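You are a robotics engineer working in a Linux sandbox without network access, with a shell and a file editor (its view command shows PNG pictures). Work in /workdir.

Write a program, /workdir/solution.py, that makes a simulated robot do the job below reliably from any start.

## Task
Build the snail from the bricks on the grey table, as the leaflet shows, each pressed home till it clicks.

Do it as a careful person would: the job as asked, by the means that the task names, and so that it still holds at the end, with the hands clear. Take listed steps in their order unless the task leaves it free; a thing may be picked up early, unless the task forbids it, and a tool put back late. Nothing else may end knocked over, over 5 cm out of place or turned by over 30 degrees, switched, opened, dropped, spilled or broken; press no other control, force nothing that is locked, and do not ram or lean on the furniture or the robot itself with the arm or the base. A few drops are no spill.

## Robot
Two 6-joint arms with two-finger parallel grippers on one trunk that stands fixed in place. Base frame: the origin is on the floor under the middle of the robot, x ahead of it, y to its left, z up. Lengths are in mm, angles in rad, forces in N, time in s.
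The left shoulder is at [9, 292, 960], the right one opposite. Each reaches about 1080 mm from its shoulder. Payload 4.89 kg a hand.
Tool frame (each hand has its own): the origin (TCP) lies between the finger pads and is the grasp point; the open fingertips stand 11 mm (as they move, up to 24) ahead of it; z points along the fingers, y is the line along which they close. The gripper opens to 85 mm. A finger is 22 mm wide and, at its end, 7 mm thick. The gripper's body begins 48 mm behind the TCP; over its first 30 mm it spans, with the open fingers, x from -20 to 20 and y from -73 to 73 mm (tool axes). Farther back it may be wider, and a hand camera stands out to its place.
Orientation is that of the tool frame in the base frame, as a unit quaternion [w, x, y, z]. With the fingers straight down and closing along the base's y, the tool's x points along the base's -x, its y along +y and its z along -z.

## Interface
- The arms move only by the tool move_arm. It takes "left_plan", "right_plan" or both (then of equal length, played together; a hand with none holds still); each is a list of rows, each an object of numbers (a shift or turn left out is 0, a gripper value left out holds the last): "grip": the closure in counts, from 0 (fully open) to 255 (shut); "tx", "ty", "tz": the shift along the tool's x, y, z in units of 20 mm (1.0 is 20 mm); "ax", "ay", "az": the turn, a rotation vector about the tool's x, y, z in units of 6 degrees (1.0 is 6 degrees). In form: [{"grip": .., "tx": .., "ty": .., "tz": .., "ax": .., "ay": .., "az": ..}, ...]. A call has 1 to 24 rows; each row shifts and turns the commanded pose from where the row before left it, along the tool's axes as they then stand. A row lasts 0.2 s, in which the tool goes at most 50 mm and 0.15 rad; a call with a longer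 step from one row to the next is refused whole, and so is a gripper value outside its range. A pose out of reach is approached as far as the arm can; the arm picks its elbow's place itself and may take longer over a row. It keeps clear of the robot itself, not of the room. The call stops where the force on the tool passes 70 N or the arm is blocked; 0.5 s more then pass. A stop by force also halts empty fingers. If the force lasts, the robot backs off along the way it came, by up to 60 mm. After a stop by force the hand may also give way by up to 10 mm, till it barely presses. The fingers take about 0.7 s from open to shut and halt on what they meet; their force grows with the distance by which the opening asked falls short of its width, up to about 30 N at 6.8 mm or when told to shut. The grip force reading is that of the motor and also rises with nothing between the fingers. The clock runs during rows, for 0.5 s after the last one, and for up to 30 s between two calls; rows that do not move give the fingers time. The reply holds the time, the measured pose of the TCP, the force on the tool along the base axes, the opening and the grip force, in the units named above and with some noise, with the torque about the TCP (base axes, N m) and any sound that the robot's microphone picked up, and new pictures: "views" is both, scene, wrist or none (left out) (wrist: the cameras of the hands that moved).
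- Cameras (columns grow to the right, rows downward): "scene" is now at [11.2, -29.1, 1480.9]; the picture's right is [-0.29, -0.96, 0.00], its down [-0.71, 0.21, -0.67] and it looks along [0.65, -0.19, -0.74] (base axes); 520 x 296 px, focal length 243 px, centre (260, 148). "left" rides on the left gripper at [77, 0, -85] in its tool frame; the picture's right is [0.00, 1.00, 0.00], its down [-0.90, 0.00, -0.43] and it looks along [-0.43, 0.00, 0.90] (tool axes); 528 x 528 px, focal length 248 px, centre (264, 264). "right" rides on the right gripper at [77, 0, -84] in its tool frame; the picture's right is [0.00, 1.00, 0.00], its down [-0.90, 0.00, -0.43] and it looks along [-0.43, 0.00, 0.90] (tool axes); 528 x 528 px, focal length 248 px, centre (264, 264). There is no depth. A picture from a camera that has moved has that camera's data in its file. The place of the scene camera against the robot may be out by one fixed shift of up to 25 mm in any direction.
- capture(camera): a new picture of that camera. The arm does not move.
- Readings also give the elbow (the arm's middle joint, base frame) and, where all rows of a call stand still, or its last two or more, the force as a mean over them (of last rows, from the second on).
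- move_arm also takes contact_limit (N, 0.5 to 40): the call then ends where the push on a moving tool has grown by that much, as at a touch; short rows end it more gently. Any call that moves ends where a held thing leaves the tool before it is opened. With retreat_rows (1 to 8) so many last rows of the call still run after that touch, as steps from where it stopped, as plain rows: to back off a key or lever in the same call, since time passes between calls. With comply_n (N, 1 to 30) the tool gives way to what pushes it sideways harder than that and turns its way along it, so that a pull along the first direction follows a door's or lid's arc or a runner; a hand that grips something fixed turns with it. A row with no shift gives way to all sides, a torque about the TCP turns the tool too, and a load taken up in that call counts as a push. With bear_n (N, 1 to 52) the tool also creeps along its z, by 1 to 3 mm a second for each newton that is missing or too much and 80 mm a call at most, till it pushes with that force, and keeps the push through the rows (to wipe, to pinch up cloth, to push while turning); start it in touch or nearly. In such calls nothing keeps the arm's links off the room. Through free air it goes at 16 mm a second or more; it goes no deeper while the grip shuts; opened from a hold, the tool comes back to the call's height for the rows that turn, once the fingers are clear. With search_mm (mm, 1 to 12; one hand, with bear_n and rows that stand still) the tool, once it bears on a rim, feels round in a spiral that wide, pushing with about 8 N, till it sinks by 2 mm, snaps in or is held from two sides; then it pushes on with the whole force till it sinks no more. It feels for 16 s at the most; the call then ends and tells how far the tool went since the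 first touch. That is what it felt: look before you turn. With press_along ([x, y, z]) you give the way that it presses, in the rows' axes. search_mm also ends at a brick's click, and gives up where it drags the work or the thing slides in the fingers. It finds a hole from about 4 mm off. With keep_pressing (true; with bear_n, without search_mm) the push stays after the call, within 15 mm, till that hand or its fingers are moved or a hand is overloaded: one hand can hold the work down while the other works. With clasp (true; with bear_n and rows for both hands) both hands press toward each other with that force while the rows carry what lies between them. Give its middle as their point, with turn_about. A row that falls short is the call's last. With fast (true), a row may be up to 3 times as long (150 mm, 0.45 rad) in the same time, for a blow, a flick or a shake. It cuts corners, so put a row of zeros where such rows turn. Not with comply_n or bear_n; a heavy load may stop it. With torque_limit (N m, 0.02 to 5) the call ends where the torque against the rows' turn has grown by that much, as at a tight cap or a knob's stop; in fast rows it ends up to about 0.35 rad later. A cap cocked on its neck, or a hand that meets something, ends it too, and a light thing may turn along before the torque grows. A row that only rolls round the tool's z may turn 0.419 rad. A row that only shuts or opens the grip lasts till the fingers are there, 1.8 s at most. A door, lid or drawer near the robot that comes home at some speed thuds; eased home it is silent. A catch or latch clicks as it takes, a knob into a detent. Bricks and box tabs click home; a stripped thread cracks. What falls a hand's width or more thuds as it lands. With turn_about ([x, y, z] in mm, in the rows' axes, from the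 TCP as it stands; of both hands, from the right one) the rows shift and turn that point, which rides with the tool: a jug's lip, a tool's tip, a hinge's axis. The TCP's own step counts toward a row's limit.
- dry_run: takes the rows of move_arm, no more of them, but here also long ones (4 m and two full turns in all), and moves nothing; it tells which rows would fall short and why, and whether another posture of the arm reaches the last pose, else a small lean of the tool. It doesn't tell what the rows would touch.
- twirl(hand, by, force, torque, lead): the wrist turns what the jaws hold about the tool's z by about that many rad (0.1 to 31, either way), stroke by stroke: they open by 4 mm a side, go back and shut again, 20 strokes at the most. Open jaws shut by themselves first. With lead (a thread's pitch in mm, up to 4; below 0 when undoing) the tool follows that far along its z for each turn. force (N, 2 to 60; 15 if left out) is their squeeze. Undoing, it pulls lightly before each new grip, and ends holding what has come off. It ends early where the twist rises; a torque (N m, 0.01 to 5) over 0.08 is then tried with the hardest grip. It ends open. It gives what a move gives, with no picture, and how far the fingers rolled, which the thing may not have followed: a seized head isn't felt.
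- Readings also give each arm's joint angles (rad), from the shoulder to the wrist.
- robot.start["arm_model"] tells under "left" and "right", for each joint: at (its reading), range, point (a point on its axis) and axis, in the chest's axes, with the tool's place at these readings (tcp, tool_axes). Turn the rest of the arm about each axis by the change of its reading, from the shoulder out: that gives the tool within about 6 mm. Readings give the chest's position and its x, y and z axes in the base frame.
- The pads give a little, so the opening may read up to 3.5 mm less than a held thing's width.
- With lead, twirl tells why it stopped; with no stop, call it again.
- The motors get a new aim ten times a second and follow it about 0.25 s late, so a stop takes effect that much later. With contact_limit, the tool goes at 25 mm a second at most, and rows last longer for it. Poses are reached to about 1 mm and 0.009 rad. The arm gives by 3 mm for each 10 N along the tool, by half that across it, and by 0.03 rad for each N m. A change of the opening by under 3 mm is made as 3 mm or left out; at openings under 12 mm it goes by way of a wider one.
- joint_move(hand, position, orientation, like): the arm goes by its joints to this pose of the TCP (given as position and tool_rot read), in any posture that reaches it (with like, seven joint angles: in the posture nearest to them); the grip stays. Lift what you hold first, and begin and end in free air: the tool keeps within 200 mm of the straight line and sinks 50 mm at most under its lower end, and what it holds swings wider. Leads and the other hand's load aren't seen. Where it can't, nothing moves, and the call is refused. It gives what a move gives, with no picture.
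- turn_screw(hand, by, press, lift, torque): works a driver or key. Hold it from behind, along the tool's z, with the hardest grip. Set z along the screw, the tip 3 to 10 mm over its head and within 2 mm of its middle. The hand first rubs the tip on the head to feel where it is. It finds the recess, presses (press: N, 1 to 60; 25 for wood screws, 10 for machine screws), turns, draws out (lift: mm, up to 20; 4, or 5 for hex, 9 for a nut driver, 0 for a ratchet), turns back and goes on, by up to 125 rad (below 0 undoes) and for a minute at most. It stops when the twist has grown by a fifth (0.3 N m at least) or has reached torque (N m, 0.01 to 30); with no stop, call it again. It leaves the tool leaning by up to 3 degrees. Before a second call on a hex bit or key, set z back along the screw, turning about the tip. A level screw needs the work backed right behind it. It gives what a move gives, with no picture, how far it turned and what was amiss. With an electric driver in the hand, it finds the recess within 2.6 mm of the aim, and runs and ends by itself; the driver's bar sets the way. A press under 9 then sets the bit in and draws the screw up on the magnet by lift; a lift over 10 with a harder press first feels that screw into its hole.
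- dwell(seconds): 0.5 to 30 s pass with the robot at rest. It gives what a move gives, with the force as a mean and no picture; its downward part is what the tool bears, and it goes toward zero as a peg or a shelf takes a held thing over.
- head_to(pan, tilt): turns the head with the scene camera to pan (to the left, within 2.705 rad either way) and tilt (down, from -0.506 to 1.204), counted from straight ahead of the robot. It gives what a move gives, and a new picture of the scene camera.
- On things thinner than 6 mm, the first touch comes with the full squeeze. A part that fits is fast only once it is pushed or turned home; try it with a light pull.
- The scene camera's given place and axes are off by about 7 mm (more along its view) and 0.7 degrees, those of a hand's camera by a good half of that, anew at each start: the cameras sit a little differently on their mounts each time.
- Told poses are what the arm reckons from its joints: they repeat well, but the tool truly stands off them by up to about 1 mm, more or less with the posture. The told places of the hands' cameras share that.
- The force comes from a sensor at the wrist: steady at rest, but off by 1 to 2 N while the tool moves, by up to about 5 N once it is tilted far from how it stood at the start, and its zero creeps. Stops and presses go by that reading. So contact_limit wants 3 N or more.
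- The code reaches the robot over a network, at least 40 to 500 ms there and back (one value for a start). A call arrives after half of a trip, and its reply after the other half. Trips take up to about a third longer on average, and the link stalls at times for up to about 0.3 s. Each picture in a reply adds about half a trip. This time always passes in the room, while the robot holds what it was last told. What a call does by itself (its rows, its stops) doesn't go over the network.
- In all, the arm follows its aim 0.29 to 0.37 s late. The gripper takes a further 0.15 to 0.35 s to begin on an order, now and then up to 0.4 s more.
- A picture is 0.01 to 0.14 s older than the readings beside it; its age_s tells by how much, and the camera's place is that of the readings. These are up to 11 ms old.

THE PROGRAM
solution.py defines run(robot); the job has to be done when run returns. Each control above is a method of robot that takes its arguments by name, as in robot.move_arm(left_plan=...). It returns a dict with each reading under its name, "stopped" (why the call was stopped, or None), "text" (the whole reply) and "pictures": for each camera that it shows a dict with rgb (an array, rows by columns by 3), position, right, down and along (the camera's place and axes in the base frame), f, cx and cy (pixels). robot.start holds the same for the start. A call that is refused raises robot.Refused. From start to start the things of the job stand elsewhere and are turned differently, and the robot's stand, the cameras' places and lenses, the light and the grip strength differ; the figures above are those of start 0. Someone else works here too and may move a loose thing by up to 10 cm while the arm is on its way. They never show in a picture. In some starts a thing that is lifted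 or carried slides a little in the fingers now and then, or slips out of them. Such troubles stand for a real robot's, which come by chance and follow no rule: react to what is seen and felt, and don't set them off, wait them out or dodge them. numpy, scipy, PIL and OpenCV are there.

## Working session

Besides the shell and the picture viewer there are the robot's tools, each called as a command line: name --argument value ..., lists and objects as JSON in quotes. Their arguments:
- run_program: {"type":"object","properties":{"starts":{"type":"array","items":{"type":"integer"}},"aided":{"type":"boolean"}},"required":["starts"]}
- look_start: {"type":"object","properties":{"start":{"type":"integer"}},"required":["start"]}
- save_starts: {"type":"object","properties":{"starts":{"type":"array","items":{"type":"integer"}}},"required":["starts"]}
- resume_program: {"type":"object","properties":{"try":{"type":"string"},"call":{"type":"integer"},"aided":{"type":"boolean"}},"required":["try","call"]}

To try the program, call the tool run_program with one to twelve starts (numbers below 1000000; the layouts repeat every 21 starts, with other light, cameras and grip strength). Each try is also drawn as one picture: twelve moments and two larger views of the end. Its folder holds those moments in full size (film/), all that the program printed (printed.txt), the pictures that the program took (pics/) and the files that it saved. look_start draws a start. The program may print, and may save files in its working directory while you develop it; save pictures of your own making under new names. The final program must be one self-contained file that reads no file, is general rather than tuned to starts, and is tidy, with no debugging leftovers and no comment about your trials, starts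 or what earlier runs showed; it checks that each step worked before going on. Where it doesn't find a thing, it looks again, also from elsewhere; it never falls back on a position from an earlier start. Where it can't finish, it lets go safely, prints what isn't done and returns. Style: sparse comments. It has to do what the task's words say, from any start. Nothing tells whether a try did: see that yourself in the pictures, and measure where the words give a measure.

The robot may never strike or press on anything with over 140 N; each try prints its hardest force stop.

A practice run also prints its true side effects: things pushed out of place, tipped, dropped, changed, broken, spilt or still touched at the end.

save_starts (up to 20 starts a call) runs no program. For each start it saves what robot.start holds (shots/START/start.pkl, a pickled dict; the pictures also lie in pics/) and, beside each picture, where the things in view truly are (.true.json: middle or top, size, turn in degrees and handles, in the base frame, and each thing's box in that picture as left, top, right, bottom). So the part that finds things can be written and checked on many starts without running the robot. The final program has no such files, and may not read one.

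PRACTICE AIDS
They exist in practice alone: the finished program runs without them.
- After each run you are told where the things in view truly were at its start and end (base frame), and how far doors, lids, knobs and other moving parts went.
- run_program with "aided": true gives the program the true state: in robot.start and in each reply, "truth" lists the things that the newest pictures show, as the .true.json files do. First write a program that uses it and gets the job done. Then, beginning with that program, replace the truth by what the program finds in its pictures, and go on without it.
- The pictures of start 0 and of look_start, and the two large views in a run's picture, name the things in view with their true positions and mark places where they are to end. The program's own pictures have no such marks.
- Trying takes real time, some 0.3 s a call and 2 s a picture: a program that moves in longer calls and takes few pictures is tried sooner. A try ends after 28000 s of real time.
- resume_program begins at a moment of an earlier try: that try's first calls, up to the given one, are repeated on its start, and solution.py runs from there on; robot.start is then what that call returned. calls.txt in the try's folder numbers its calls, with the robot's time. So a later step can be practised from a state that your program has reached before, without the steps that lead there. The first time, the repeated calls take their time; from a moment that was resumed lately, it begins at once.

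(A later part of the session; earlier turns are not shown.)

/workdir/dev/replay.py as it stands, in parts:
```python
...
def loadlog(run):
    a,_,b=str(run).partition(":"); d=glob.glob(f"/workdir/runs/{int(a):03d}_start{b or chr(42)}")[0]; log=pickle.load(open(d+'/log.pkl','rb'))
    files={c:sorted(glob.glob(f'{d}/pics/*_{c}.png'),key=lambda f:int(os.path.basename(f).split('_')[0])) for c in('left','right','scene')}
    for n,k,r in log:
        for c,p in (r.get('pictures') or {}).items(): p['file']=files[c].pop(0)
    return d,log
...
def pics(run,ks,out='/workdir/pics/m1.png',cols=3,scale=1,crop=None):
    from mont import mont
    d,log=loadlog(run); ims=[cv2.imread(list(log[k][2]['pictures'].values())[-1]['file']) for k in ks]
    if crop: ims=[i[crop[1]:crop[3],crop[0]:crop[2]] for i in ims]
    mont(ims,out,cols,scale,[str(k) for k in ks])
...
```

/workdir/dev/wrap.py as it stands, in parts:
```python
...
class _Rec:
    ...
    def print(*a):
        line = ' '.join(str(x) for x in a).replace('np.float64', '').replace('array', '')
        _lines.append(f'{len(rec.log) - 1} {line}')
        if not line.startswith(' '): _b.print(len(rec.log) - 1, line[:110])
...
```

View /workdir/pics/m1.png

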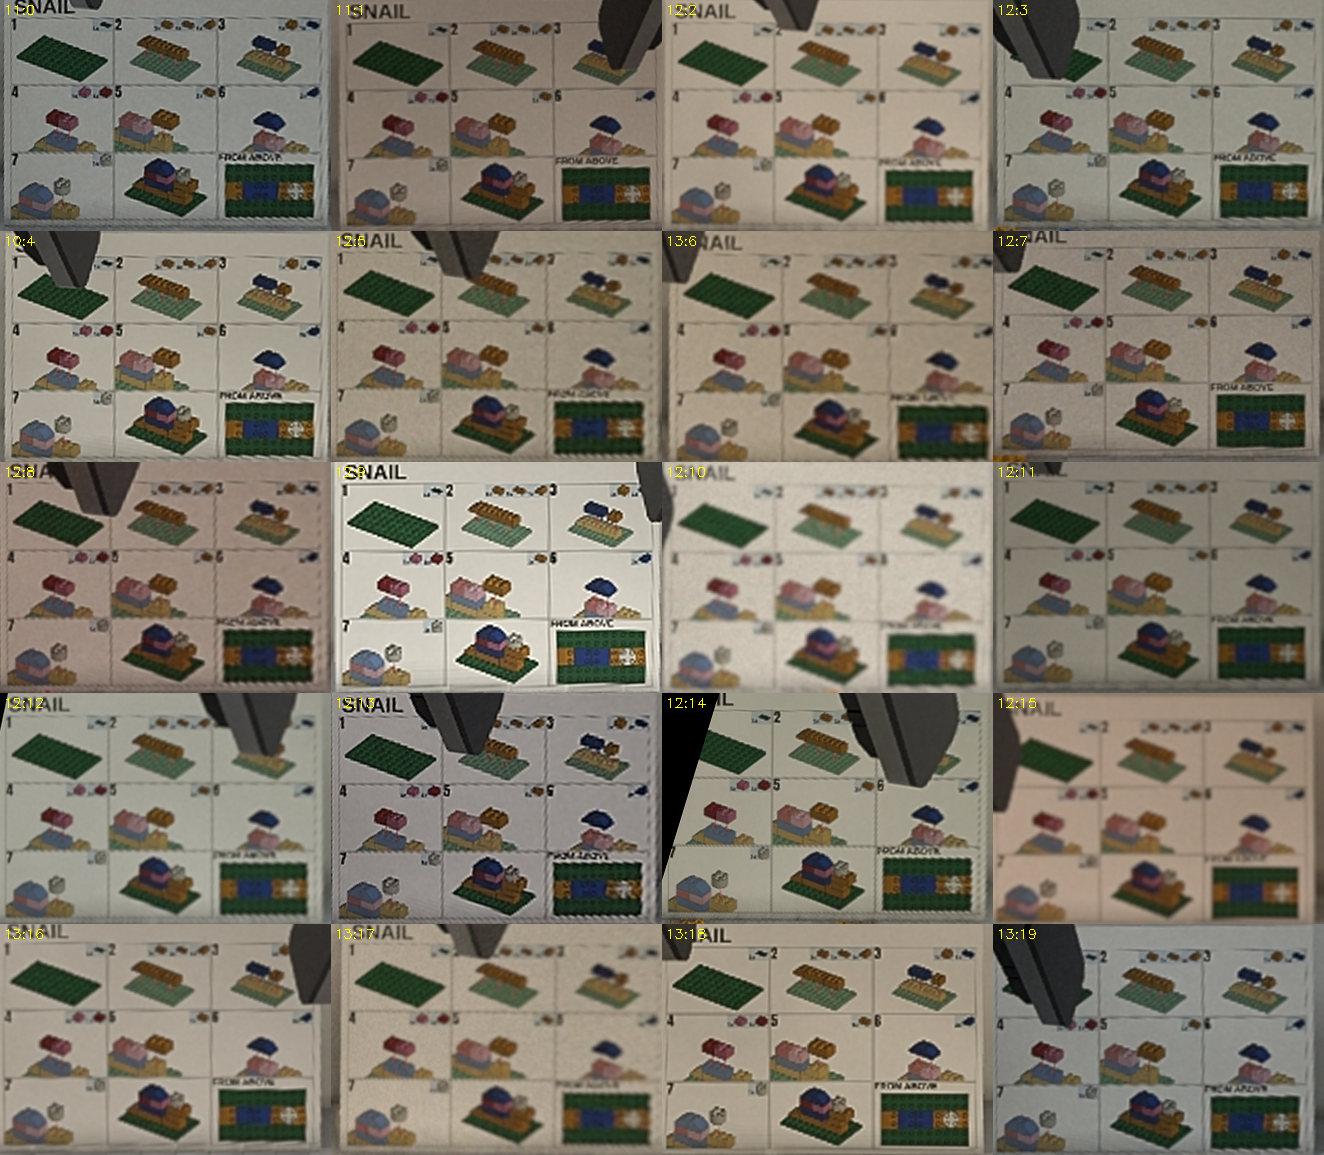

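run_program --starts '[21,22,23,25,26,28,29,30,31,32,33,34]' --aided true

```text
start 21: the program ran to its end; ended at 392 s after 169 calls; force stops 0; side effects: none; picture: runs/015_start21/film.png
truly, at the start (base frame, mm): green base plate middle [784.0, -331.0, 745.0], turned -58.0 degrees; yellow two-by-two sloped brick middle [608.0, -239.0, 752.0], turned -128.0 degrees; yellow two-by-four brick middle [940.0, -527.0, 752.0], turned -46.0 degrees; yellow two-by-three brick middle [586.0, 6.0, 752.0], turned 49.0 degrees; blue two-by-four brick middle [898.0, -432.0, 752.0], turned -34.0 degrees; yellow two-by-two brick middle [434.0, -102.0, 752.0], turned 153.0 degrees; red two-by-two brick middle [946.0, -631.0, 752.0], turned -122.0 degrees; pink two-by-two brick middle [715.0, -190.0, 752.0], turned 126.0 degrees; yellow two-by-three brick middle [537.0, -179.0, 752.0], turned 104.0 degrees; blue two-by-two sloped brick middle [708.0, -25.0, 752.0], turned 80.0 degrees; blue two-by-two sloped brick middle [606.0, -137.0, 752.0], turned 135.0 degrees; white round brick middle [632.0, -322.0, 752.0], turned 140.0 degrees
truly, at the end (base frame, mm): green base plate middle [786.0, -331.0, 745.0], turned -59.0 degrees; yellow two-by-two sloped brick middle [753.0, -277.0, 758.0], turned 121.0 degrees; yellow two-by-four brick middle [778.0, -318.0, 758.0], turned -59.0 degrees; yellow two-by-three brick middle [815.0, -379.0, 796.0], turned -59.0 degrees; blue two-by-four brick middle [778.0, -318.0, 777.0], turned -59.0 degrees; yellow two-by-two brick middle [811.0, -372.0, 777.0], turned 121.0 degrees; pink two-by-two brick middle [786.0, -331.0, 797.0], turned 121.0 degrees; yellow two-by-three brick middle [807.0, -366.0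, 758.0], turned -59.0 degrees; blue two-by-two sloped brick middle [786.0, -331.0, 816.0], turned -59.0 degrees; blue two-by-two sloped brick middle [770.0, -304.0, 816.0], turned 121.0 degrees; white round brick middle [811.0, -372.0, 816.0], turned 121.0 degrees; snail leaflet middle [946.0, -215.0, 887.0], turned -47.0 degrees
169 the snail is built

start 22: the program ran to its end; ended at 474 s after 197 calls; force stops 0; side effects: none; picture: runs/015_start22/film.png
truly, at the start (base frame, mm): green base plate middle [746.0, -287.0, 745.0], turned 141.0 degrees; yellow two-by-two sloped brick middle [574.0, -176.0, 752.0], turned -16.0 degrees; yellow two-by-four brick middle [1022.0, -502.0, 752.0], turned -32.0 degrees; yellow two-by-three brick middle [591.0, -87.0, 752.0], turned -105.0 degrees; blue two-by-four brick middle [1096.0, -674.0, 752.0], turned -149.0 degrees; yellow two-by-two brick middle [610.0, -249.0, 752.0], turned 21.0 degrees; red two-by-two brick middle [790.0, -510.0, 752.0], turned 62.0 degrees; pink two-by-two brick middle [622.0, 3.0, 752.0], turned -13.0 degrees; yellow two-by-three brick middle [449.0, 27.0, 752.0], turned 44.0 degrees; blue two-by-two sloped brick middle [467.0, -125.0, 752.0], turned 77.0 degrees; blue two-by-two sloped brick middle [647.0, -133.0, 752.0], turned 85.0 degrees; white round brick middle [531.0, -41.0, 752.0], turned -47.0 degrees
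truly, at the end (base frame, mm): green base plate middle [746.0, -287.0, 745.0], turned 141.0 degrees; yellow two-by-two sloped brick middle [696.0, -247.0, 758.0], turned 141.0 degrees; yellow two-by-three brick middle [777.0, -312.0, 758.0], turned 141.0 degrees; blue two-by-four brick middle [733.0, -277.0, 777.0], turned -39.0 degrees; yellow two-by-two brick middle [783.0, -317.0, 777.0], turned 51.0 degrees; red two-by-two brick middle [721.0, -267.0, 796.0], turned 141.0 degrees; pink two-by-two brick middle [746.0, -287.0, 797.0], turned -39.0 degrees; yellow two-by-three brick middle [789.0, -322.0, 796.0], turned -39.0 degrees; blue two-by-two sloped brick middle [746.0, -287.0, 816.0], turned -39.0 degrees; blue two-by-two sloped brick middle [721.0, -267.0, 816.0], turned 141.0 degrees; white round brick middle [783.0, -317.0, 816.0], turned -39.0 degrees; snail leaflet middle [939.0, -192.0, 887.0], turned -45.0 degrees
19 relocate yellow 2x4 1.0 pitch -0.28 -0.28 left 1.0 31
47 hard top True -0.3
81 relocate blue 2x4 1.0 pitch -0.84 -0.84 left 1.0 31
197 the snail is built

start 23: the program ran to its end; ended at 399 s after 197 calls; force stops 0; side effects: none; picture: runs/015_start23/film.png
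truly, at the start (base frame, mm): green base plate middle [781.0, -348.0, 745.0], turned -163.0 degrees; yellow two-by-two sloped brick middle [641.0, -246.0, 752.0], turned 81.0 degrees; yellow two-by-four brick middle [951.0, -425.0, 752.0], turned 34.0 degrees; yellow two-by-three brick middle [648.0, -117.0, 752.0], turned -156.0 degrees; blue two-by-four brick middle [1006.0, -660.0, 752.0], turned -40.0 degrees; yellow two-by-two brick middle [497.0, -156.0, 752.0], turned -174.0 degrees; red two-by-two brick middle [906.0, -572.0, 752.0], turned 117.0 degrees; pink two-by-two brick middle [693.0, -213.0, 752.0], turned -58.0 degrees; yellow two-by-three brick middle [714.0, -147.0, 752.0], turned 161.0 degrees; blue two-by-two sloped brick middle [498.0, 11.0, 752.0], turned 63.0 degrees; blue two-by-two sloped brick middle [578.0, -101.0, 752.0], turned -42.0 degrees; white round brick middle [604.0, -313.0, 752.0], turned -119.0 degrees
truly, at the end (base frame, mm): green base plate middle [784.0, -351.0, 745.0], turned -161.0 degrees; yellow two-by-two sloped brick middle [724.0, -371.0, 758.0], turned -161.0 degrees; yellow two-by-four brick middle [769.0, -356.0, 758.0], turned 19.0 degrees; yellow two-by-three brick middle [838.0, -333.0, 797.0], turned -161.0 degrees; blue two-by-four brick middle [769.0, -356.0, 777.0], turned -161.0 degrees; yellow two-by-two brick middle [830.0, -335.0, 777.0], turned -161.0 degrees; red two-by-two brick middle [754.0, -361.0, 797.0], turned 109.0 degrees; pink two-by-two brick middle [785.0, -351.0, 796.0], turned -71.0 degrees; yellow two-by-three brick middle [822.0, -338.0, 758.0], turned -161.0 degrees; blue two-by-two sloped brick middle [785.0, -351.0, 816.0], turned 19.0 degrees; blue two-by-two sloped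 brick middle [755.0, -361.0, 816.0], turned -161.0 degrees; white round brick middle [830.0, -335.0, 816.0], turned -71.0 degrees; snail leaflet middle [892.0, -156.0, 887.0], turned -48.0 degrees
5 again: the plate has moved
66 relocate blue 2x4 1.0 pitch -0.28 -0.28 left 1.0 31
161 hard top False -0.9
168 hard top False -0.5
197 the snail is built

start 25: the program ran to its end; ended at 426 s after 192 calls; force stops 0; side effects: none; picture: runs/015_start25/film.png
truly, at the start (base frame, mm): green base plate middle [824.0, -325.0, 745.0], turned 142.0 degrees; yellow two-by-two sloped brick middle [580.0, -254.0, 752.0], turned 135.0 degrees; yellow two-by-four brick middle [703.0, -366.0, 752.0], turned -112.0 degrees; yellow two-by-three brick middle [647.0, -222.0, 752.0], turned 7.0 degrees; blue two-by-four brick middle [834.0, -512.0, 752.0], turned 41.0 degrees; yellow two-by-two brick middle [748.0, -433.0, 752.0], turned -87.0 degrees; red two-by-two brick middle [816.0, -447.0, 752.0], turned 130.0 degrees; pink two-by-two brick middle [423.0, -23.0, 752.0], turned -3.0 degrees; yellow two-by-three brick middle [614.0, -82.0, 752.0], turned -124.0 degrees; blue two-by-two sloped brick middle [474.0, -62.0, 752.0], turned -96.0 degrees; blue two-by-two sloped brick middle [773.0, -181.0, 752.0], turned -87.0 degrees; white round brick middle [518.0, -147.0, 752.0], turned -24.0 degrees
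truly, at the end (base frame, mm): green base plate middle [821.0, -324.0, 745.0], turned 143.0 degrees; yellow two-by-two sloped brick middle [770.0, -285.0, 758.0], turned 143.0 degrees; yellow two-by-four brick middle [808.0, -314.0, 758.0], turned -37.0 degrees; yellow two-by-three brick middle [853.0, -348.0, 758.0], turned -37.0 degrees; blue two-by-four brick middle [809.0, -314.0, 777.0], turned 143.0 degrees; yellow two-by-two brick middle [860.0, -353.0, 777.0], turned -37.0 degrees; red two-by-two brick middle [796.0, -305.0, 797.0], turned -127.0 degrees; pink two-by-two brick middle [821.0, -324.0, 796.0], turned -37.0 degrees; yellow two-by-three brick middle [866.0, -357.0, 796.0], turned 143.0 degrees; blue two-by-two sloped brick middle [821.0, -324.0, 816.0], turned -37.0 degrees; blue two-by-two sloped brick middle [796.0, -305.0, 816.0], turned 143.0 degrees; white round brick middle [860.0, -353.0, 816.0], turned -37.0 degrees; snail leaflet middle [948.0, -201.0, 887.0], turned -46.0 degrees
36 hard top True 0.4
120 again: the pink 2x2 left the fingers
163 hard top True -2.4
192 the snail is built

start 26: the program ran to its end; ended at 414 s after 176 calls; force stops 0; side effects: none; picture: runs/015_start26/film.png
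truly, at the start (base frame, mm): green base plate middle [818.0, -407.0, 745.0], turned -124.0 degrees; yellow two-by-two sloped brick middle [570.0, -145.0, 752.0], turned 4.0 degrees; yellow two-by-four brick middle [964.0, -465.0, 752.0], turned -155.0 degrees; yellow two-by-three brick middle [660.0, -264.0, 752.0], turned -38.0 degrees; blue two-by-four brick middle [954.0, -604.0, 752.0], turned -21.0 degrees; yellow two-by-two brick middle [775.0, -297.0, 752.0], turned -10.0 degrees; red two-by-two brick middle [842.0, -523.0, 752.0], turned -26.0 degrees; pink two-by-two brick middle [725.0, -345.0, 752.0], turned -19.0 degrees; yellow two-by-three brick middle [526.0, -208.0, 752.0], turned 59.0 degrees; blue two-by-two sloped brick middle [640.0, -125.0, 752.0], turned 117.0 degrees; blue two-by-two sloped brick middle [651.0, -329.0, 752.0], turned -145.0 degrees; white round brick middle [706.0, -199.0, 752.0], turned 160.0 degrees
truly, at the end (base frame, mm): green base plate middle [818.0, -409.0, 745.0], turned -125.0 degrees; yellow two-by-two sloped brick middle [782.0, -462.0, 758.0], turned -125.0 degrees; yellow two-by-four brick middle [809.0, -422.0, 758.0], turned -124.0 degrees; yellow two-by-three brick middle [841.0, -376.0, 758.0], turned 56.0 degrees; blue two-by-four brick middle [809.0, -422.0, 777.0], turned 56.0 degrees; yellow two-by-two brick middle [846.0, -369.0, 777.0], turned -35.0 degrees; red two-by-two brick middle [800.0, -435.0, 796.0], turned -124.0 degrees; pink two-by-two brick middle [819.0, -409.0, 796.0], turned -34.0 degrees; yellow two-by-three brick middle [850.0, -363.0, 797.0], turned 55.0 degrees; blue two-by-two sloped brick middle [819.0, -409.0, 816.0], turned 55.0 degrees; blue two-by-two sloped brick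 middle [800.0, -435.0, 816.0], turned -124.0 degrees; white round brick middle [846.0, -369.0, 816.0], turned 146.0 degrees; snail leaflet middle [955.0, -212.0, 887.0], turned -43.0 degrees
176 the snail is built

start 28: the program ran to its end; ended at 403 s after 202 calls; force stops 0; side effects: none; picture: runs/015_start28/film.png
truly, at the start (base frame, mm): green base plate middle [801.0, -322.0, 745.0], turned 83.0 degrees; yellow two-by-two sloped brick middle [556.0, -122.0, 752.0], turned 49.0 degrees; yellow two-by-four brick middle [880.0, -449.0, 752.0], turned 165.0 degrees; yellow two-by-three brick middle [732.0, -118.0, 752.0], turned 132.0 degrees; blue two-by-four brick middle [1008.0, -454.0, 752.0], turned 119.0 degrees; yellow two-by-two brick middle [725.0, -439.0, 752.0], turned 131.0 degrees; red two-by-two brick middle [953.0, -580.0, 752.0], turned 76.0 degrees; pink two-by-two brick middle [598.0, -220.0, 752.0], turned 72.0 degrees; yellow two-by-three brick middle [669.0, -184.0, 752.0], turned -157.0 degrees; blue two-by-two sloped brick middle [528.0, -66.0, 752.0], turned 11.0 degrees; blue two-by-two sloped brick middle [412.0, -87.0, 752.0], turned -29.0 degrees; white round brick middle [645.0, -112.0, 752.0], turned 151.0 degrees; snail leaflet middle [931.0, -176.0, 887.0], turned -45.0 degrees
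truly, at the end (base frame, mm): green base plate middle [805.0, -322.0, 745.0], turned 82.0 degrees; yellow two-by-two sloped brick middle [796.0, -385.0, 758.0], turned -98.0 degrees; yellow two-by-four brick middle [803.0, -338.0, 758.0], turned 82.0 degrees; yellow two-by-three brick middle [813.0, -267.0, 797.0], turned 82.0 degrees; blue two-by-four brick middle [803.0, -338.0, 777.0], turned 82.0 degrees; yellow two-by-two brick middle [812.0, -274.0, 777.0], turned 172.0 degrees; pink two-by-two brick middle [805.0, -322.0, 796.0], turned 82.0 degrees; yellow two-by-three brick middle [811.0, -282.0, 758.0], turned -98.0 degrees; blue two-by-two sloped brick middle [801.0, -354.0, 816.0], turned -98.0 degrees; blue two-by-two sloped brick middle [805.0, -322.0, 816.0], turned 82.0 degrees; white round brick middle [812.0, -274.0, 816.0], turned 172.0 degrees; snail leaflet middle [931.0, -176.0, 887.0], turned -45.0 degrees
68 relocate blue 2x4 1.0 pitch -0.28 -0.28 left 1.0 31
137 relocate yellow 2x3 1.0 pitch -0.0 -0.0 left 1.0 47
202 the snail is built

start 29: the program ran to its end; ended at 417 s after 187 calls; force stops 0; side effects: none; picture: runs/015_start29/film.png
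truly, at the start (base frame, mm): green base plate middle [871.0, -378.0, 745.0], turned -49.0 degrees; yellow two-by-two sloped brick middle [637.0, -213.0, 752.0], turned 75.0 degrees; yellow two-by-four brick middle [1048.0, -579.0, 752.0], turned -105.0 degrees; yellow two-by-three brick middle [738.0, -299.0, 752.0], turned 154.0 degrees; blue two-by-four brick middle [886.0, -555.0, 752.0], turned 127.0 degrees; yellow two-by-two brick middle [825.0, -475.0, 752.0], turned -173.0 degrees; red two-by-two brick middle [954.0, -533.0, 752.0], turned -13.0 degrees; pink two-by-two brick middle [790.0, -195.0, 752.0], turned 14.0 degrees; yellow two-by-three brick middle [542.0, -111.0, 752.0], turned 105.0 degrees; blue two-by-two sloped brick middle [652.0, -127.0, 752.0], turned 9.0 degrees; blue two-by-two sloped brick middle [577.0, 35.0, 752.0], turned -154.0 degrees; white round brick middle [704.0, -242.0, 752.0], turned -119.0 degrees
truly, at the end (base frame, mm): green base plate middle [873.0, -379.0, 745.0], turned -48.0 degrees; yellow two-by-two sloped brick middle [830.0, -332.0, 758.0], turned 133.0 degrees; yellow two-by-three brick middle [900.0, -409.0, 758.0], turned 132.0 degrees; yellow two-by-two brick middle [906.0, -415.0, 777.0], turned -138.0 degrees; red two-by-two brick middle [852.0, -356.0, 796.0], turned 43.0 degrees; yellow two-by-three brick middle [911.0, -420.0, 797.0], turned 133.0 degrees; blue two-by-two sloped brick middle [852.0, -356.0, 816.0], turned 132.0 degrees; blue two-by-two sloped brick middle [873.0, -379.0, 816.0], turned -47.0 degrees; white round brick middle [906.0, -415.0, 816.0], turned 133.0 degrees; snail leaflet middle [975.0, -227.0, 887.0], turned -45.0 degrees
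19 relocate yellow 2x4 1.0 pitch 0.42 0.42 left 1.0 63
187 the snail is built

start 30: the program ran to its end; ended at 487 s after 188 calls; force stops 0; side effects: none; picture: runs/015_start30/film.png
truly, at the start (base frame, mm): green base plate middle [752.0, -320.0, 745.0], turned 41.0 degrees; yellow two-by-two sloped brick middle [554.0, -237.0, 752.0], turned 50.0 degrees; yellow two-by-four brick middle [956.0, -492.0, 752.0], turned 121.0 degrees; yellow two-by-three brick middle [618.0, -164.0, 752.0], turned -25.0 degrees; blue two-by-four brick middle [1086.0, -547.0, 752.0], turned 48.0 degrees; yellow two-by-two brick middle [532.0, -26.0, 752.0], turned -36.0 degrees; red two-by-two brick middle [871.0, -376.0, 752.0], turned 109.0 degrees; pink two-by-two brick middle [497.0, -70.0, 752.0], turned -103.0 degrees; yellow two-by-three brick middle [525.0, -144.0, 752.0], turned -56.0 degrees; blue two-by-two sloped brick middle [392.0, -38.0, 752.0], turned -149.0 degrees; blue two-by-two sloped brick middle [741.0, -185.0, 752.0], turned 108.0 degrees; white round brick middle [674.0, -203.0, 752.0], turned -121.0 degrees
truly, at the end (base frame, mm): green base plate middle [753.0, -321.0, 745.0], turned 40.0 degrees; yellow two-by-two sloped brick middle [704.0, -362.0, 758.0], turned -140.0 degrees; yellow two-by-four brick middle [741.0, -332.0, 758.0], turned 40.0 degrees; yellow two-by-three brick middle [784.0, -296.0, 758.0], turned 40.0 degrees; blue two-by-four brick middle [741.0, -332.0, 777.0], turned 40.0 degrees; yellow two-by-two brick middle [790.0, -291.0, 777.0], turned -50.0 degrees; red two-by-two brick middle [729.0, -342.0, 797.0], turned -50.0 degrees; pink two-by-two brick middle [753.0, -321.0, 796.0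], turned -140.0 degrees; yellow two-by-three brick middle [796.0, -286.0, 797.0], turned 40.0 degrees; blue two-by-two sloped brick middle [754.0, -321.0, 816.0], turned 40.0 degrees; blue two-by-two sloped brick middle [729.0, -342.0, 816.0], turned -141.0 degrees; white round brick middle [790.0, -291.0, 816.0], turned 40.0 degrees; snail leaflet middle [956.0, -215.0, 887.0], turned -47.0 degrees
66 relocate blue 2x4 1.0 pitch -0.7 -0.7 left 1.0 63
67 again: no room for the fingers
69 relocate blue 2x4 1.0 pitch -0.7 -0.7 left 1.0 63
188 the snail is built

start 31: the program ran to its end; ended at 426 s after 211 calls; force stops 0; side effects: none; picture: runs/015_start31/film.png
truly, at the start (base frame, mm): green base plate middle [737.0, -306.0, 745.0], turned 133.0 degrees; yellow two-by-two sloped brick middle [863.0, -268.0, 752.0], turned -105.0 degrees; yellow two-by-four brick middle [1059.0, -601.0, 752.0], turned 122.0 degrees; yellow two-by-three brick middle [665.0, -183.0, 752.0], turned 47.0 degrees; blue two-by-four brick middle [848.0, -403.0, 752.0], turned -156.0 degrees; yellow two-by-two brick middle [539.0, 19.0, 752.0], turned -13.0 degrees; red two-by-two brick middle [962.0, -646.0, 752.0], turned -172.0 degrees; pink two-by-two brick middle [707.0, -37.0, 752.0], turned 177.0 degrees; yellow two-by-three brick middle [569.0, -200.0, 752.0], turned -106.0 degrees; blue two-by-two sloped brick middle [498.0, -171.0, 752.0], turned 115.0 degrees; blue two-by-two sloped brick middle [715.0, -131.0, 752.0], turned -112.0 degrees; white round brick middle [404.0, -41.0, 752.0], turned 150.0 degrees
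truly, at the end (base frame, mm): green base plate middle [738.0, -306.0, 745.0], turned 132.0 degrees; yellow two-by-two sloped brick middle [695.0, -258.0, 758.0], turned 132.0 degrees; yellow two-by-four brick middle [727.0, -294.0, 758.0], turned 132.0 degrees; yellow two-by-three brick middle [765.0, -335.0, 758.0], turned -48.0 degrees; blue two-by-four brick middle [727.0, -294.0, 777.0], turned 132.0 degrees; yellow two-by-two brick middle [770.0, -341.0, 777.0], turned -48.0 degrees; red two-by-two brick middle [716.0, -282.0, 797.0], turned -138.0 degrees; pink two-by-two brick middle [738.0, -306.0, 796.0], turned -138.0 degrees; yellow two-by-three brick middle [775.0, -347.0, 796.0], turned 132.0 degrees; blue two-by-two sloped brick middle [738.0, -306.0, 816.0], turned -48.0 degrees; blue two-by-two sloped brick middle [716.0, -282.0, 816.0], turned 132.0 degrees; white round brick middle [770.0, -341.0, 816.0], turned 42.0 degrees; snail leaflet middle [939.0, -192.0, 887.0], turned -45.0 degrees
19 relocate yellow 2x4 1.0 pitch -0.56 -0.56 left 1.0 31
110 relocate red 2x2 1.0 pitch -0.14 -0.14 left 1.0 31
133 relocate pink 2x2 1.0 pitch -0.14 -0.14 left 1.0 31
211 the snail is built

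start 32: the program ran to its end; ended at 409 s after 177 calls; force stops 0; side effects: none; picture: runs/015_start32/film.png
truly, at the start (base frame, mm): green base plate middle [820.0, -290.0, 745.0], turned -39.0 degrees; yellow two-by-two sloped brick middle [568.0, -214.0, 752.0], turned 142.0 degrees; yellow two-by-four brick middle [894.0, -488.0, 752.0], turned 53.0 degrees; yellow two-by-three brick middle [461.0, -55.0, 752.0], turned 144.0 degrees; blue two-by-four brick middle [977.0, -420.0, 752.0], turned 76.0 degrees; yellow two-by-two brick middle [721.0, -376.0, 752.0], turned -63.0 degrees; red two-by-two brick middle [838.0, -449.0, 752.0], turned -176.0 degrees; pink two-by-two brick middle [620.0, -319.0, 752.0], turned -128.0 degrees; yellow two-by-three brick middle [488.0, -153.0, 752.0], turned -177.0 degrees; blue two-by-two sloped brick middle [375.0, -82.0, 752.0], turned 131.0 degrees; blue two-by-two sloped brick middle [639.0, 33.0, 752.0], turned -122.0 degrees; white round brick middle [667.0, -260.0, 752.0], turned 28.0 degrees; snail leaflet middle [923.0, -186.0, 887.0], turned -42.0 degrees
truly, at the end (base frame, mm): green base plate middle [820.0, -288.0, 745.0], turned -37.0 degrees; yellow two-by-two sloped brick middle [769.0, -249.0, 758.0], turned 143.0 degrees; yellow two-by-four brick middle [807.0, -279.0, 758.0], turned 143.0 degrees; yellow two-by-three brick middle [864.0, -322.0, 796.0], turned -37.0 degrees; blue two-by-four brick middle [807.0, -279.0, 777.0], turned 143.0 degrees; yellow two-by-two brick middle [858.0, -317.0, 777.0], turned -37.0 degrees; red two-by-two brick middle [794.0, -269.0, 797.0], turned -127.0 degrees; pink two-by-two brick middle [820.0, -288.0, 797.0], turned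 -127.0 degrees; yellow two-by-three brick middle [851.0, -313.0, 758.0], turned 143.0 degrees; blue two-by-two sloped brick middle [820.0, -288.0, 816.0], turned -37.0 degrees; blue two-by-two sloped brick middle [794.0, -269.0, 816.0], turned 143.0 degrees; white round brick middle [858.0, -317.0, 816.0], turned -37.0 degrees; snail leaflet middle [923.0, -186.0, 887.0], turned -42.0 degrees
35 hard top True -0.1
83 hard top True -0.7
177 the snail is built

start 33: the program ran to its end; ended at 567 s after 248 calls; force stops 0; side effects: none; picture: runs/015_start33/film.png
truly, at the start (base frame, mm): green base plate middle [950.0, -475.0, 745.0], turned 58.0 degrees; yellow two-by-two sloped brick middle [656.0, -188.0, 752.0], turned -95.0 degrees; yellow two-by-four brick middle [828.0, -444.0, 752.0], turned 52.0 degrees; yellow two-by-three brick middle [721.0, -360.0, 752.0], turned -148.0 degrees; blue two-by-four brick middle [1096.0, -562.0, 752.0], turned -3.0 degrees; yellow two-by-two brick middle [825.0, -353.0, 752.0], turned 21.0 degrees; red two-by-two brick middle [988.0, -670.0, 752.0], turned 31.0 degrees; pink two-by-two brick middle [693.0, -274.0, 752.0], turned 71.0 degrees; yellow two-by-three brick middle [624.0, -328.0, 752.0], turned -65.0 degrees; blue two-by-two sloped brick middle [498.0, -72.0, 752.0], turned -177.0 degrees; blue two-by-two sloped brick middle [779.0, -193.0, 752.0], turned -2.0 degrees; white round brick middle [541.0, 36.0, 752.0], turned 17.0 degrees; snail leaflet middle [920.0, -170.0, 887.0], turned -47.0 degrees
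truly, at the end (base frame, mm): green base plate middle [923.0, -475.0, 745.0], turned 58.0 degrees; yellow two-by-two sloped brick middle [888.0, -529.0, 758.0], turned -122.0 degrees; yellow two-by-four brick middle [914.0, -488.0, 758.0], turned 58.0 degrees; yellow two-by-three brick middle [944.0, -441.0, 758.0], turned -122.0 degrees; blue two-by-four brick middle [914.0, -488.0, 777.0], turned 58.0 degrees; yellow two-by-two brick middle [949.0, -434.0, 777.0], turned 58.0 degrees; pink two-by-two brick middle [923.0, -475.0, 796.0], turned 57.0 degrees; yellow two-by-three brick middle [953.0, -428.0, 797.0], turned -122.0 degrees; blue two-by-two sloped brick middle [923.0, -475.0, 816.0], turned 57.0 degrees; blue two-by-two sloped brick middle [906.0, -502.0, 816.0], turned -123.0 degrees; white round brick middle [949.0, -434.0, 816.0], turned 148.0 degrees; snail leaflet middle [920.0, -170.0, 887.0], turned -47.0 degrees
24 move plate
54 again: the yellow slope left the fingers
88 relocate blue 2x4 1.0 pitch -0.56 -0.56 left 1.0 31
132 relocate red 2x2 1.0 pitch -0.28 -0.28 left 1.0 31
191 again: the blue slope left the fingers
200 again: the plate has moved
248 the snail is built

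start 34: the program ran to its end; ended at 519 s after 240 calls; force stops 0; side effects: none; picture: runs/015_start34/film.png
truly, at the start (base frame, mm): green base plate middle [753.0, -388.0, 745.0], turned 131.0 degrees; yellow two-by-two sloped brick middle [801.0, -237.0, 752.0], turned 5.0 degrees; yellow two-by-four brick middle [937.0, -385.0, 752.0], turned 28.0 degrees; yellow two-by-three brick middle [682.0, -199.0, 752.0], turned -53.0 degrees; blue two-by-four brick middle [1067.0, -549.0, 752.0], turned 154.0 degrees; yellow two-by-two brick middle [597.0, -219.0, 752.0], turned -149.0 degrees; red two-by-two brick middle [942.0, -463.0, 752.0], turned 57.0 degrees; pink two-by-two brick middle [594.0, -129.0, 752.0], turned -122.0 degrees; yellow two-by-three brick middle [592.0, -300.0, 752.0], turned -63.0 degrees; blue two-by-two sloped brick middle [748.0, -148.0, 752.0], turned 73.0 degrees; blue two-by-two sloped brick middle [848.0, -287.0, 752.0], turned 28.0 degrees; white round brick middle [525.0, -76.0, 752.0], turned 140.0 degrees
truly, at the end (base frame, mm): green base plate middle [757.0, -388.0, 745.0], turned 133.0 degrees; yellow two-by-two sloped brick middle [714.0, -341.0, 758.0], turned 133.0 degrees; yellow two-by-four brick middle [747.0, -376.0, 758.0], turned -47.0 degrees; yellow two-by-three brick middle [796.0, -429.0, 797.0], turned -47.0 degrees; yellow two-by-two brick middle [790.0, -423.0, 777.0], turned 43.0 degrees; red two-by-two brick middle [736.0, -364.0, 797.0], turned 133.0 degrees; pink two-by-two brick middle [758.0, -388.0, 797.0], turned -138.0 degrees; yellow two-by-three brick middle [785.0, -417.0, 758.0], turned 133.0 degrees; blue two-by-two sloped brick middle [758.0, -388.0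, 816.0], turned -48.0 degrees; blue two-by-two sloped brick middle [736.0, -364.0, 816.0], turned 133.0 degrees; white round brick middle [790.0, -423.0, 816.0], turned 133.0 degrees; snail leaflet middle [939.0, -192.0, 887.0], turned -45.0 degrees
77 relocate blue 2x4 1.0 pitch -0.42 -0.42 left 1.0 31
125 again: the red 2x2 left the fingers
133 again: the red 2x2 left the fingers
141 again: the red 2x2 left the fingers
149 relocate red 2x2 0.03 pitch 0.14 -0.98 left 0.91 31
240 the snail is built
```

```bash
cd /workdir && sed -n '/take blue slope/,$p' runs/015_start23/full.txt | cut -c1-150 | head -50; python dev/replay.py calls 15:23 144 182 | cut -c1-170
```

```text
145  take blue slope 295.6
151    hold [ 2.4  -0.43 -1.66] [ 0.01 -0.23  0.36]
153    hold [-0.32 -0.17 -0.02] [ 0.08  0.03 -0.  ]
155    hover (([-0.44, -0.07,  6.56]), (0.47))
156    press False (([-0.65, -0.04,  2.19]), (0.67))
156    measure False True (([-0.73, -0.32,  2.27]), (0.81))
160    top False 0.6
161 hard top False -0.9
164    measure False True (([1.13, 0.27, 1.05]), (1.21))
167    top False 0.5
168 hard top False -0.5
171    measure True True (([ 0.63,  0.32, -0.  ]), (0.73))
172  take blue slope 348.6
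178    hold [-0.97  0.83 -0.32] [ 0.09 -0.6   0.27]
180    hold [-0.39 -0.17 -0.67] [ 0.01 -0.57  0.06]
181    hover (([-0.13,  0.1 ,  6.07]), (0.19))
182    press True (([-0.53,  0.3 ,  0.27]), (0.64))
183    measure True True (([ 0.47,  0.26, -0.  ]), (0.55))
184  take white round 373.3
190    hold [ 0.73  0.7  -0.45] [-0.19  0.08  0.34]
192    hold [-0.04 -0.6   0.01] [-0.34 -0.49 -0.4 ]
193    hover (([ 0.19, -0.13,  6.44]), (0.26))
194    press True (([ 0.56,  0.12, -0.06]), (0.6))
195    measure True True (([ 0.33, -0.02, -0.  ]), (0.35))
197 the snail is built
144 move 2 g 117 [828.6, -335.4, 815.1] 46.5 [0.4, 0.5, 0.0]   PIC
145 move 1 [828.3, -335.4, 843.0] 46.5 [0.3, 0.3, -0.6]   
146 move 12 g 117 [575.6, -98.1, 807.4] 46.5 [0.4, 0.2, 0.1]   PIC
147 move 1 [575.5, -98.2, 789.6] 46.5 [0.4, 0.8, -0.2]   
148 move 6 5 [575.4, -98.2, 770.5] 46.5 [0.6, 0.3, -0.3]   
149 move 1 g 255 [575.5, -98.2, 770.6] 31.7 [0.6, 0.5, -0.2]   
150 move 2 [575.6, -98.6, 808.2] 31.7 [0.5, 0.0, -0.3]   
151 move 16 [756.0, -358.9, 868.1] 31.7 [0.2, 0.7, -0.3]   PIC
152 move 1 [758.0, -358.0, 864.6] 31.7 [0.1, 0.0, -0.4]   
153 move 7 5 [758.5, -358.7, 844.6] 31.7 [0.7, 0.5, -0.2]   PIC
154 move 1 [758.3, -359.5, 842.9] 31.7 [0.3, 0.6, 0.1]   
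155 move 1 [757.3, -359.3, 843.0] 31.7 [1.0, 0.1, -0.3]   
156 move 12 14 [757.3, -359.3, 838.6] 31.7 [0.3, 0.4, 0.5]  ght hand): the force on the tool changed by as muc PIC
157 move 1 g 117 [757.3, -359.4, 838.6] 46.5 [0.2, 0.6, 0.0]   
158 move 1 [760.3, -358.0, 866.9] 46.5 [0.4, 0.2, -0.4]   
159 move 1 g 255 [760.3, -357.9, 867.1] 0.0 [0.4, 0.4, -0.6]   
160 move 17 34 [761.6, -357.1, 851.9] 0.0 [-0.2, 0.3, 4.8]  ight hand): the force on the tool changed by as mu 
161 move 12 52 [761.7, -357.0, 850.4] 0.0 [-10.7, 2.2, 52.9]   
162 move 4 [760.4, -357.3, 861.0] 0.0 [0.7, 0.4, -0.9]   
163 move 1 [760.5, -358.2, 863.4] 0.0 [0.5, 0.1, -0.2]   
164 move 2 g 117 [760.5, -358.2, 863.3] 45.5 [0.5, -0.1, -0.3]   PIC
165 move 1 [761.7, -357.4, 867.2] 45.5 [0.6, 0.2, -0.9]   
166 move 1 g 255 [761.7, -357.4, 867.0] 0.0 [0.8, 0.0, -1.3]   
167 move 17 34 [761.9, -357.7, 851.7] 0.0 [0.1, -0.2, 4.7]  ight hand): the force on the tool changed by as mu 
168 move 12 52 [762.4, -357.5, 850.7] 0.0 [-10.1, 1.8, 52.9]   
169 move 4 [761.6, -357.9, 860.8] 0.0 [0.6, 0.0, -0.7]   
170 move 1 [762.3, -357.9, 864.0] 0.0 [0.8, 0.3, -0.5]   
171 move 2 g 117 [762.1, -357.9, 864.1] 46.5 [0.5, 0.2, -0.4]   PIC
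172 move 1 [761.8, -358.1, 891.6] 46.5 [0.3, 0.2, -0.3]   
173 move 13 g 117 [496.6, 8.5, 807.5] 46.5 [0.6, 0.1, -0.4]   PIC
174 move 1 [496.5, 9.4, 790.5] 46.5 [0.4, 0.7, -0.4]   
175 move 6 5 [497.0, 8.9, 770.5] 46.5 [0.4, 0.3, -0.1]   
176 move 1 g 255 [496.9, 8.9, 770.5] 31.7 [0.4, 0.1, -0.4]   
177 move 2 [496.6, 8.9, 809.2] 31.7 [0.4, 0.4, -0.9]   
178 move 16 [783.6, -352.1, 868.6] 31.7 [0.9, 0.5, -0.6]   PIC
179 move 1 [785.9, -351.1, 862.8] 31.7 [0.5, 0.6, -0.2]   
180 move 7 5 [785.7, -350.9, 843.5] 31.7 [0.4, 0.6, -0.4]   PIC
181 move 1 [783.0, -351.6, 840.4] 31.7 [0.6, -0.1, -0.3]   
```

```bash
cd /workdir && awk '$1>=112 && $1<=175' runs/015_start34/full.txt | cut -c1-150; python dev/replay.py calls 15:34 118 144 | cut -c1-170
```

```text
113    hold [-0.48  0.66 -0.52] [ 0.06 -1.19  0.36]
115    hold [ 0.37 -0.17  0.05] [ 0.13 -0.83  0.29]
116    hover (([ 0.07, -0.03,  7.38]), (0.09))
117    press True (([0.57, 0.27, 0.08]), (0.64))
118    measure True True (([ 0.21, -0.05,  0.  ]), (0.24))
119  take red 2x2 260.4
125 again: the red 2x2 left the fingers
127  take red 2x2 275.3
133 again: the red 2x2 left the fingers
135  take red 2x2 290.3
141 again: the red 2x2 left the fingers
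149    identify red 1.02 ('2x2', ([ 909.22, -426.11,  755.35]), (0.03))
149 relocate red 2x2 0.03 pitch 0.14 -0.98 left 0.91 31
160  take red 2x2 345.4
166    hold [ 0.3   0.96 -0.27] [ 0.16 -1.12  0.2 ]
168    hold [ 0.49 -0.39 -0.16] [-0.05 -0.68 -0.17]
170    hover (([0.25, 0.49, 7.04]), (0.61))
171    press True (([-0.02,  0.41, -0.16]), (0.48))
172    measure True True (([-0.27,  0.35, -0.  ]), (0.5))
173  take pink 2x2 372.8
118 move 2 g 117 [787.7, -423.3, 796.6] 46.3 [-0.8, -0.2, 0.8]   PIC
119 move 1 [787.3, -423.4, 823.9] 46.3 [0.2, 0.5, -0.6]   
120 move 7 g 117 [941.8, -463.4, 807.7] 46.3 [-0.2, 0.9, 0.5]   PIC
121 move 1 [942.3, -462.5, 791.1] 46.3 [0.0, -0.5, 0.9]   
122 move 6 5 [942.4, -462.6, 770.8] 46.3 [0.2, -0.4, 0.8]   
123 move 1 g 255 [942.4, -462.6, 771.0] 31.6 [-0.1, -0.1, 0.9]   
124 move 2 [942.3, -462.6, 809.0] 31.6 [0.6, 0.4, -0.5]   
125 move 24 [857.1, -423.3, 850.4] 0.0 [0.9, -0.3, 0.3]  ight hand): the held thing left the tool; the comm 
126 move 1 [856.9, -423.2, 875.4] 0.0 [-0.4, -0.1, -0.2]   
127 move 4 g 0 [793.1, -361.8, 868.3] 85.3 [-0.1, 0.6, -0.1]   PIC
128 move 11 g 117 [880.7, -433.0, 808.9] 46.3 [-0.2, 0.4, 0.9]   PIC
129 move 1 [881.1, -433.0, 790.5] 46.3 [-0.1, 0.0, 1.1]   
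130 move 6 5 [880.4, -433.0, 770.5] 46.3 [0.5, 0.8, 0.5]   
131 move 1 g 255 [880.4, -433.0, 770.6] 31.6 [0.4, 0.7, 0.6]   
132 move 2 [880.6, -433.0, 808.7] 22.8 [-0.4, -0.1, -0.3]   
133 move 9 [880.5, -432.9, 808.6] 0.0 [-0.5, -0.1, -0.1]  ght hand): the held thing left the tool; the comma PIC
134 move 1 [880.5, -433.0, 833.7] 0.0 [0.3, 0.3, -0.1]   
135 move 6 g 0 [741.9, -342.5, 868.8] 85.3 [1.0, 0.5, -0.2]   PIC
136 move 6 g 117 [882.2, -426.3, 808.0] 46.3 [-0.1, 0.8, 0.9]   PIC
137 move 1 [882.9, -426.5, 791.0] 46.3 [0.2, -0.2, 0.4]   
138 move 6 5 [882.7, -426.2, 771.1] 46.3 [0.0, 0.1, 0.7]   
139 move 1 g 255 [882.7, -426.3, 771.1] 31.6 [0.2, 0.2, 0.9]   
140 move 2 [882.8, -426.4, 809.1] 31.6 [-0.4, 0.1, -0.6]   
141 move 9 [822.2, -400.3, 851.2] 0.0 [0.2, 0.1, -0.2]  ght hand): the held thing left the tool; the comma PIC
142 move 1 [822.2, -400.3, 875.9] 0.0 [0.5, 0.2, 0.2]   
143 move 4 g 0 [739.1, -343.9, 869.2] 84.8 [-0.3, 0.3, -0.2]   PIC
```

```bash
cd /workdir && cat > /tmp/x.py <<'E'
import sys; sys.path[:0]=['/workdir/dev']
from replay import *
d,log=loadlog('15:23')
for k in (153,156,164,171,178,182,183,195):
    for x in log[k][2].get('truth',[]):
        if ('blue two-by-two' in x['name'] or 'red' in x['name'] or 'plate' in x['name']) and abs(x['centre'][1]+355)<15: print(k,{a:b for a,b in x.items() if a not in('box','size')})
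print([(k,l[2].get('heard')) for k,l in enumerate(log) if l[2].get('heard')])
pics('15:23',[153,156,164,171,180,183],crop=(132,200,396,464),scale=1.6)
E
python /tmp/x.py; grep -c . runs/015_start23/calls.txt; grep -h "hard top" runs/01[2-5]*/full.txt
```

```text
153 {'name': 'green base plate', 'centre': [783.0, -351.0, 745.0], 'yaw': -161.0, 'tilt': 0, 'foot_top_z': [740.0, 751.0]}
153 {'name': 'red two-by-two brick', 'centre': [753.0, -361.0, 796.0], 'yaw': 109.0, 'tilt': 0, 'foot_top_z': [785.0, 808.0]}
153 {'name': 'blue two-by-two sloped brick', 'centre': [755.0, -360.0, 826.0], 'yaw': -162.0, 'tilt': 0, 'foot_top_z': [814.0, 838.0]}
156 {'name': 'green base plate', 'centre': [783.0, -351.0, 745.0], 'yaw': -161.0, 'tilt': 0, 'foot_top_z': [740.0, 751.0]}
156 {'name': 'red two-by-two brick', 'centre': [753.0, -361.0, 796.0], 'yaw': 109.0, 'tilt': 0, 'foot_top_z': [785.0, 808.0]}
156 {'name': 'blue two-by-two sloped brick', 'centre': [754.0, -361.0, 820.0], 'yaw': -161.0, 'tilt': 0, 'foot_top_z': [808.0, 832.0]}
164 {'name': 'green base plate', 'centre': [784.0, -351.0, 745.0], 'yaw': -161.0, 'tilt': 0, 'foot_top_z': [740.0, 751.0]}
164 {'name': 'red two-by-two brick', 'centre': [754.0, -361.0, 796.0], 'yaw': 109.0, 'tilt': 0, 'foot_top_z': [785.0, 808.0]}
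164 {'name': 'blue two-by-two sloped brick', 'centre': [755.0, -361.0, 817.0], 'yaw': -161.0, 'tilt': 4, 'foot_top_z': [804.0, 829.0]}
171 {'name': 'green base plate', 'centre': [785.0, -351.0, 745.0], 'yaw': -161.0, 'tilt': 0, 'foot_top_z': [740.0, 751.0]}
171 {'name': 'red two-by-two brick', 'centre': [755.0, -361.0, 797.0], 'yaw': 109.0, 'tilt': 1, 'foot_top_z': [785.0, 808.0]}
171 {'name': 'blue two-by-two sloped brick', 'centre': [756.0, -361.0, 816.0], 'yaw': -161.0, 'tilt': 3, 'foot_top_z': [804.0, 829.0]}
178 {'name': 'green base plate', 'centre': [785.0, -351.0, 745.0], 'yaw': -161.0, 'tilt': 0, 'foot_top_z': [740.0, 751.0]}
178 {'name': 'red two-by-two brick', 'centre': [755.0, -361.0, 797.0], 'yaw': 109.0, 'tilt': 1, 'foot_top_z': [785.0, 808.0]}
178 {'name': 'blue two-by-two sloped brick', 'centre': [785.0, -351.0, 850.0], 'yaw': 19.0, 'tilt': 0, 'foot_top_z': [838.0, 862.0]}
178 {'name': 'blue two-by-two sloped brick', 'centre': [756.0, -361.0, 816.0], 'yaw': -161.0, 'tilt': 3, 'foot_top_z': [804.0, 829.0]}
182 {'name': 'green base plate', 'centre': [784.0, -351.0, 745.0], 'yaw': -161.0, 'tilt': 0, 'foot_top_z': [740.0, 751.0]}
182 {'name': 'red two-by-two brick', 'centre': [754.0, -361.0, 797.0], 'yaw': 109.0, 'tilt': 0, 'foot_top_z': [785.0, 808.0]}
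182 {'name': 'blue two-by-two sloped brick', 'centre': [784.0, -351.0, 816.0], 'yaw': 19.0, 'tilt': 0, 'foot_top_z': [804.0, 827.0]}
182 {'name': 'blue two-by-two sloped brick', 'centre': [754.0, -361.0, 816.0], 'yaw': -161.0, 'tilt': 2, 'foot_top_z': [804.0, 829.0]}
183 {'name': 'green base plate', 'centre': [784.0, -351.0, 745.0], 'yaw': -161.0, 'tilt': 0, 'foot_top_z': [740.0, 751.0]}
183 {'name': 'red two-by-two brick', 'centre': [754.0, -361.0, 797.0], 'yaw': 109.0, 'tilt': 0, 'foot_top_z': [785.0, 808.0]}
183 {'name': 'blue two-by-two sloped brick', 'centre': [784.0, -351.0, 816.0], 'yaw': 19.0, 'tilt': 0, 'foot_top_z': [804.0, 827.0]}
183 {'name': 'blue two-by-two sloped brick', 'centre': [754.0, -361.0, 816.0], 'yaw': -161.0, 'tilt': 2, 'foot_top_z': [804.0, 829.0]}
195 {'name': 'green base plate', 'centre': [784.0, -351.0, 745.0], 'yaw': -161.0, 'tilt': 0, 'foot_top_z': [740.0, 751.0]}
195 {'name': 'red two-by-two brick', 'centre': [754.0, -361.0, 797.0], 'yaw': 109.0, 'tilt': 0, 'foot_top_z': [785.0, 808.0]}
195 {'name': 'blue two-by-two sloped brick', 'centre': [785.0, -351.0, 816.0], 'yaw': 19.0, 'tilt': 0, 'foot_top_z': [804.0, 827.0]}
195 {'name': 'blue two-by-two sloped brick', 'centre': [755.0, -361.0, 816.0], 'yaw': -161.0, 'tilt': 2, 'foot_top_z': [804.0, 829.0]}
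[(34, 'click'), (47, 'click'), (63, 'click'), (92, 'click'), (105, 'click'), (118, 'click'), (130, 'click'), (143, 'click'), (182, 'click'), (194, 'click')]
197
47 hard top True -0.4
49 hard top True 0.3
38 hard top True 0.2
121 hard top True -0.3
47 hard top True -0.3
161 hard top False -0.9
168 hard top False -0.5
36 hard top True 0.4
163 hard top True -2.4
35 hard top True -0.1
83 hard top True -0.7
```

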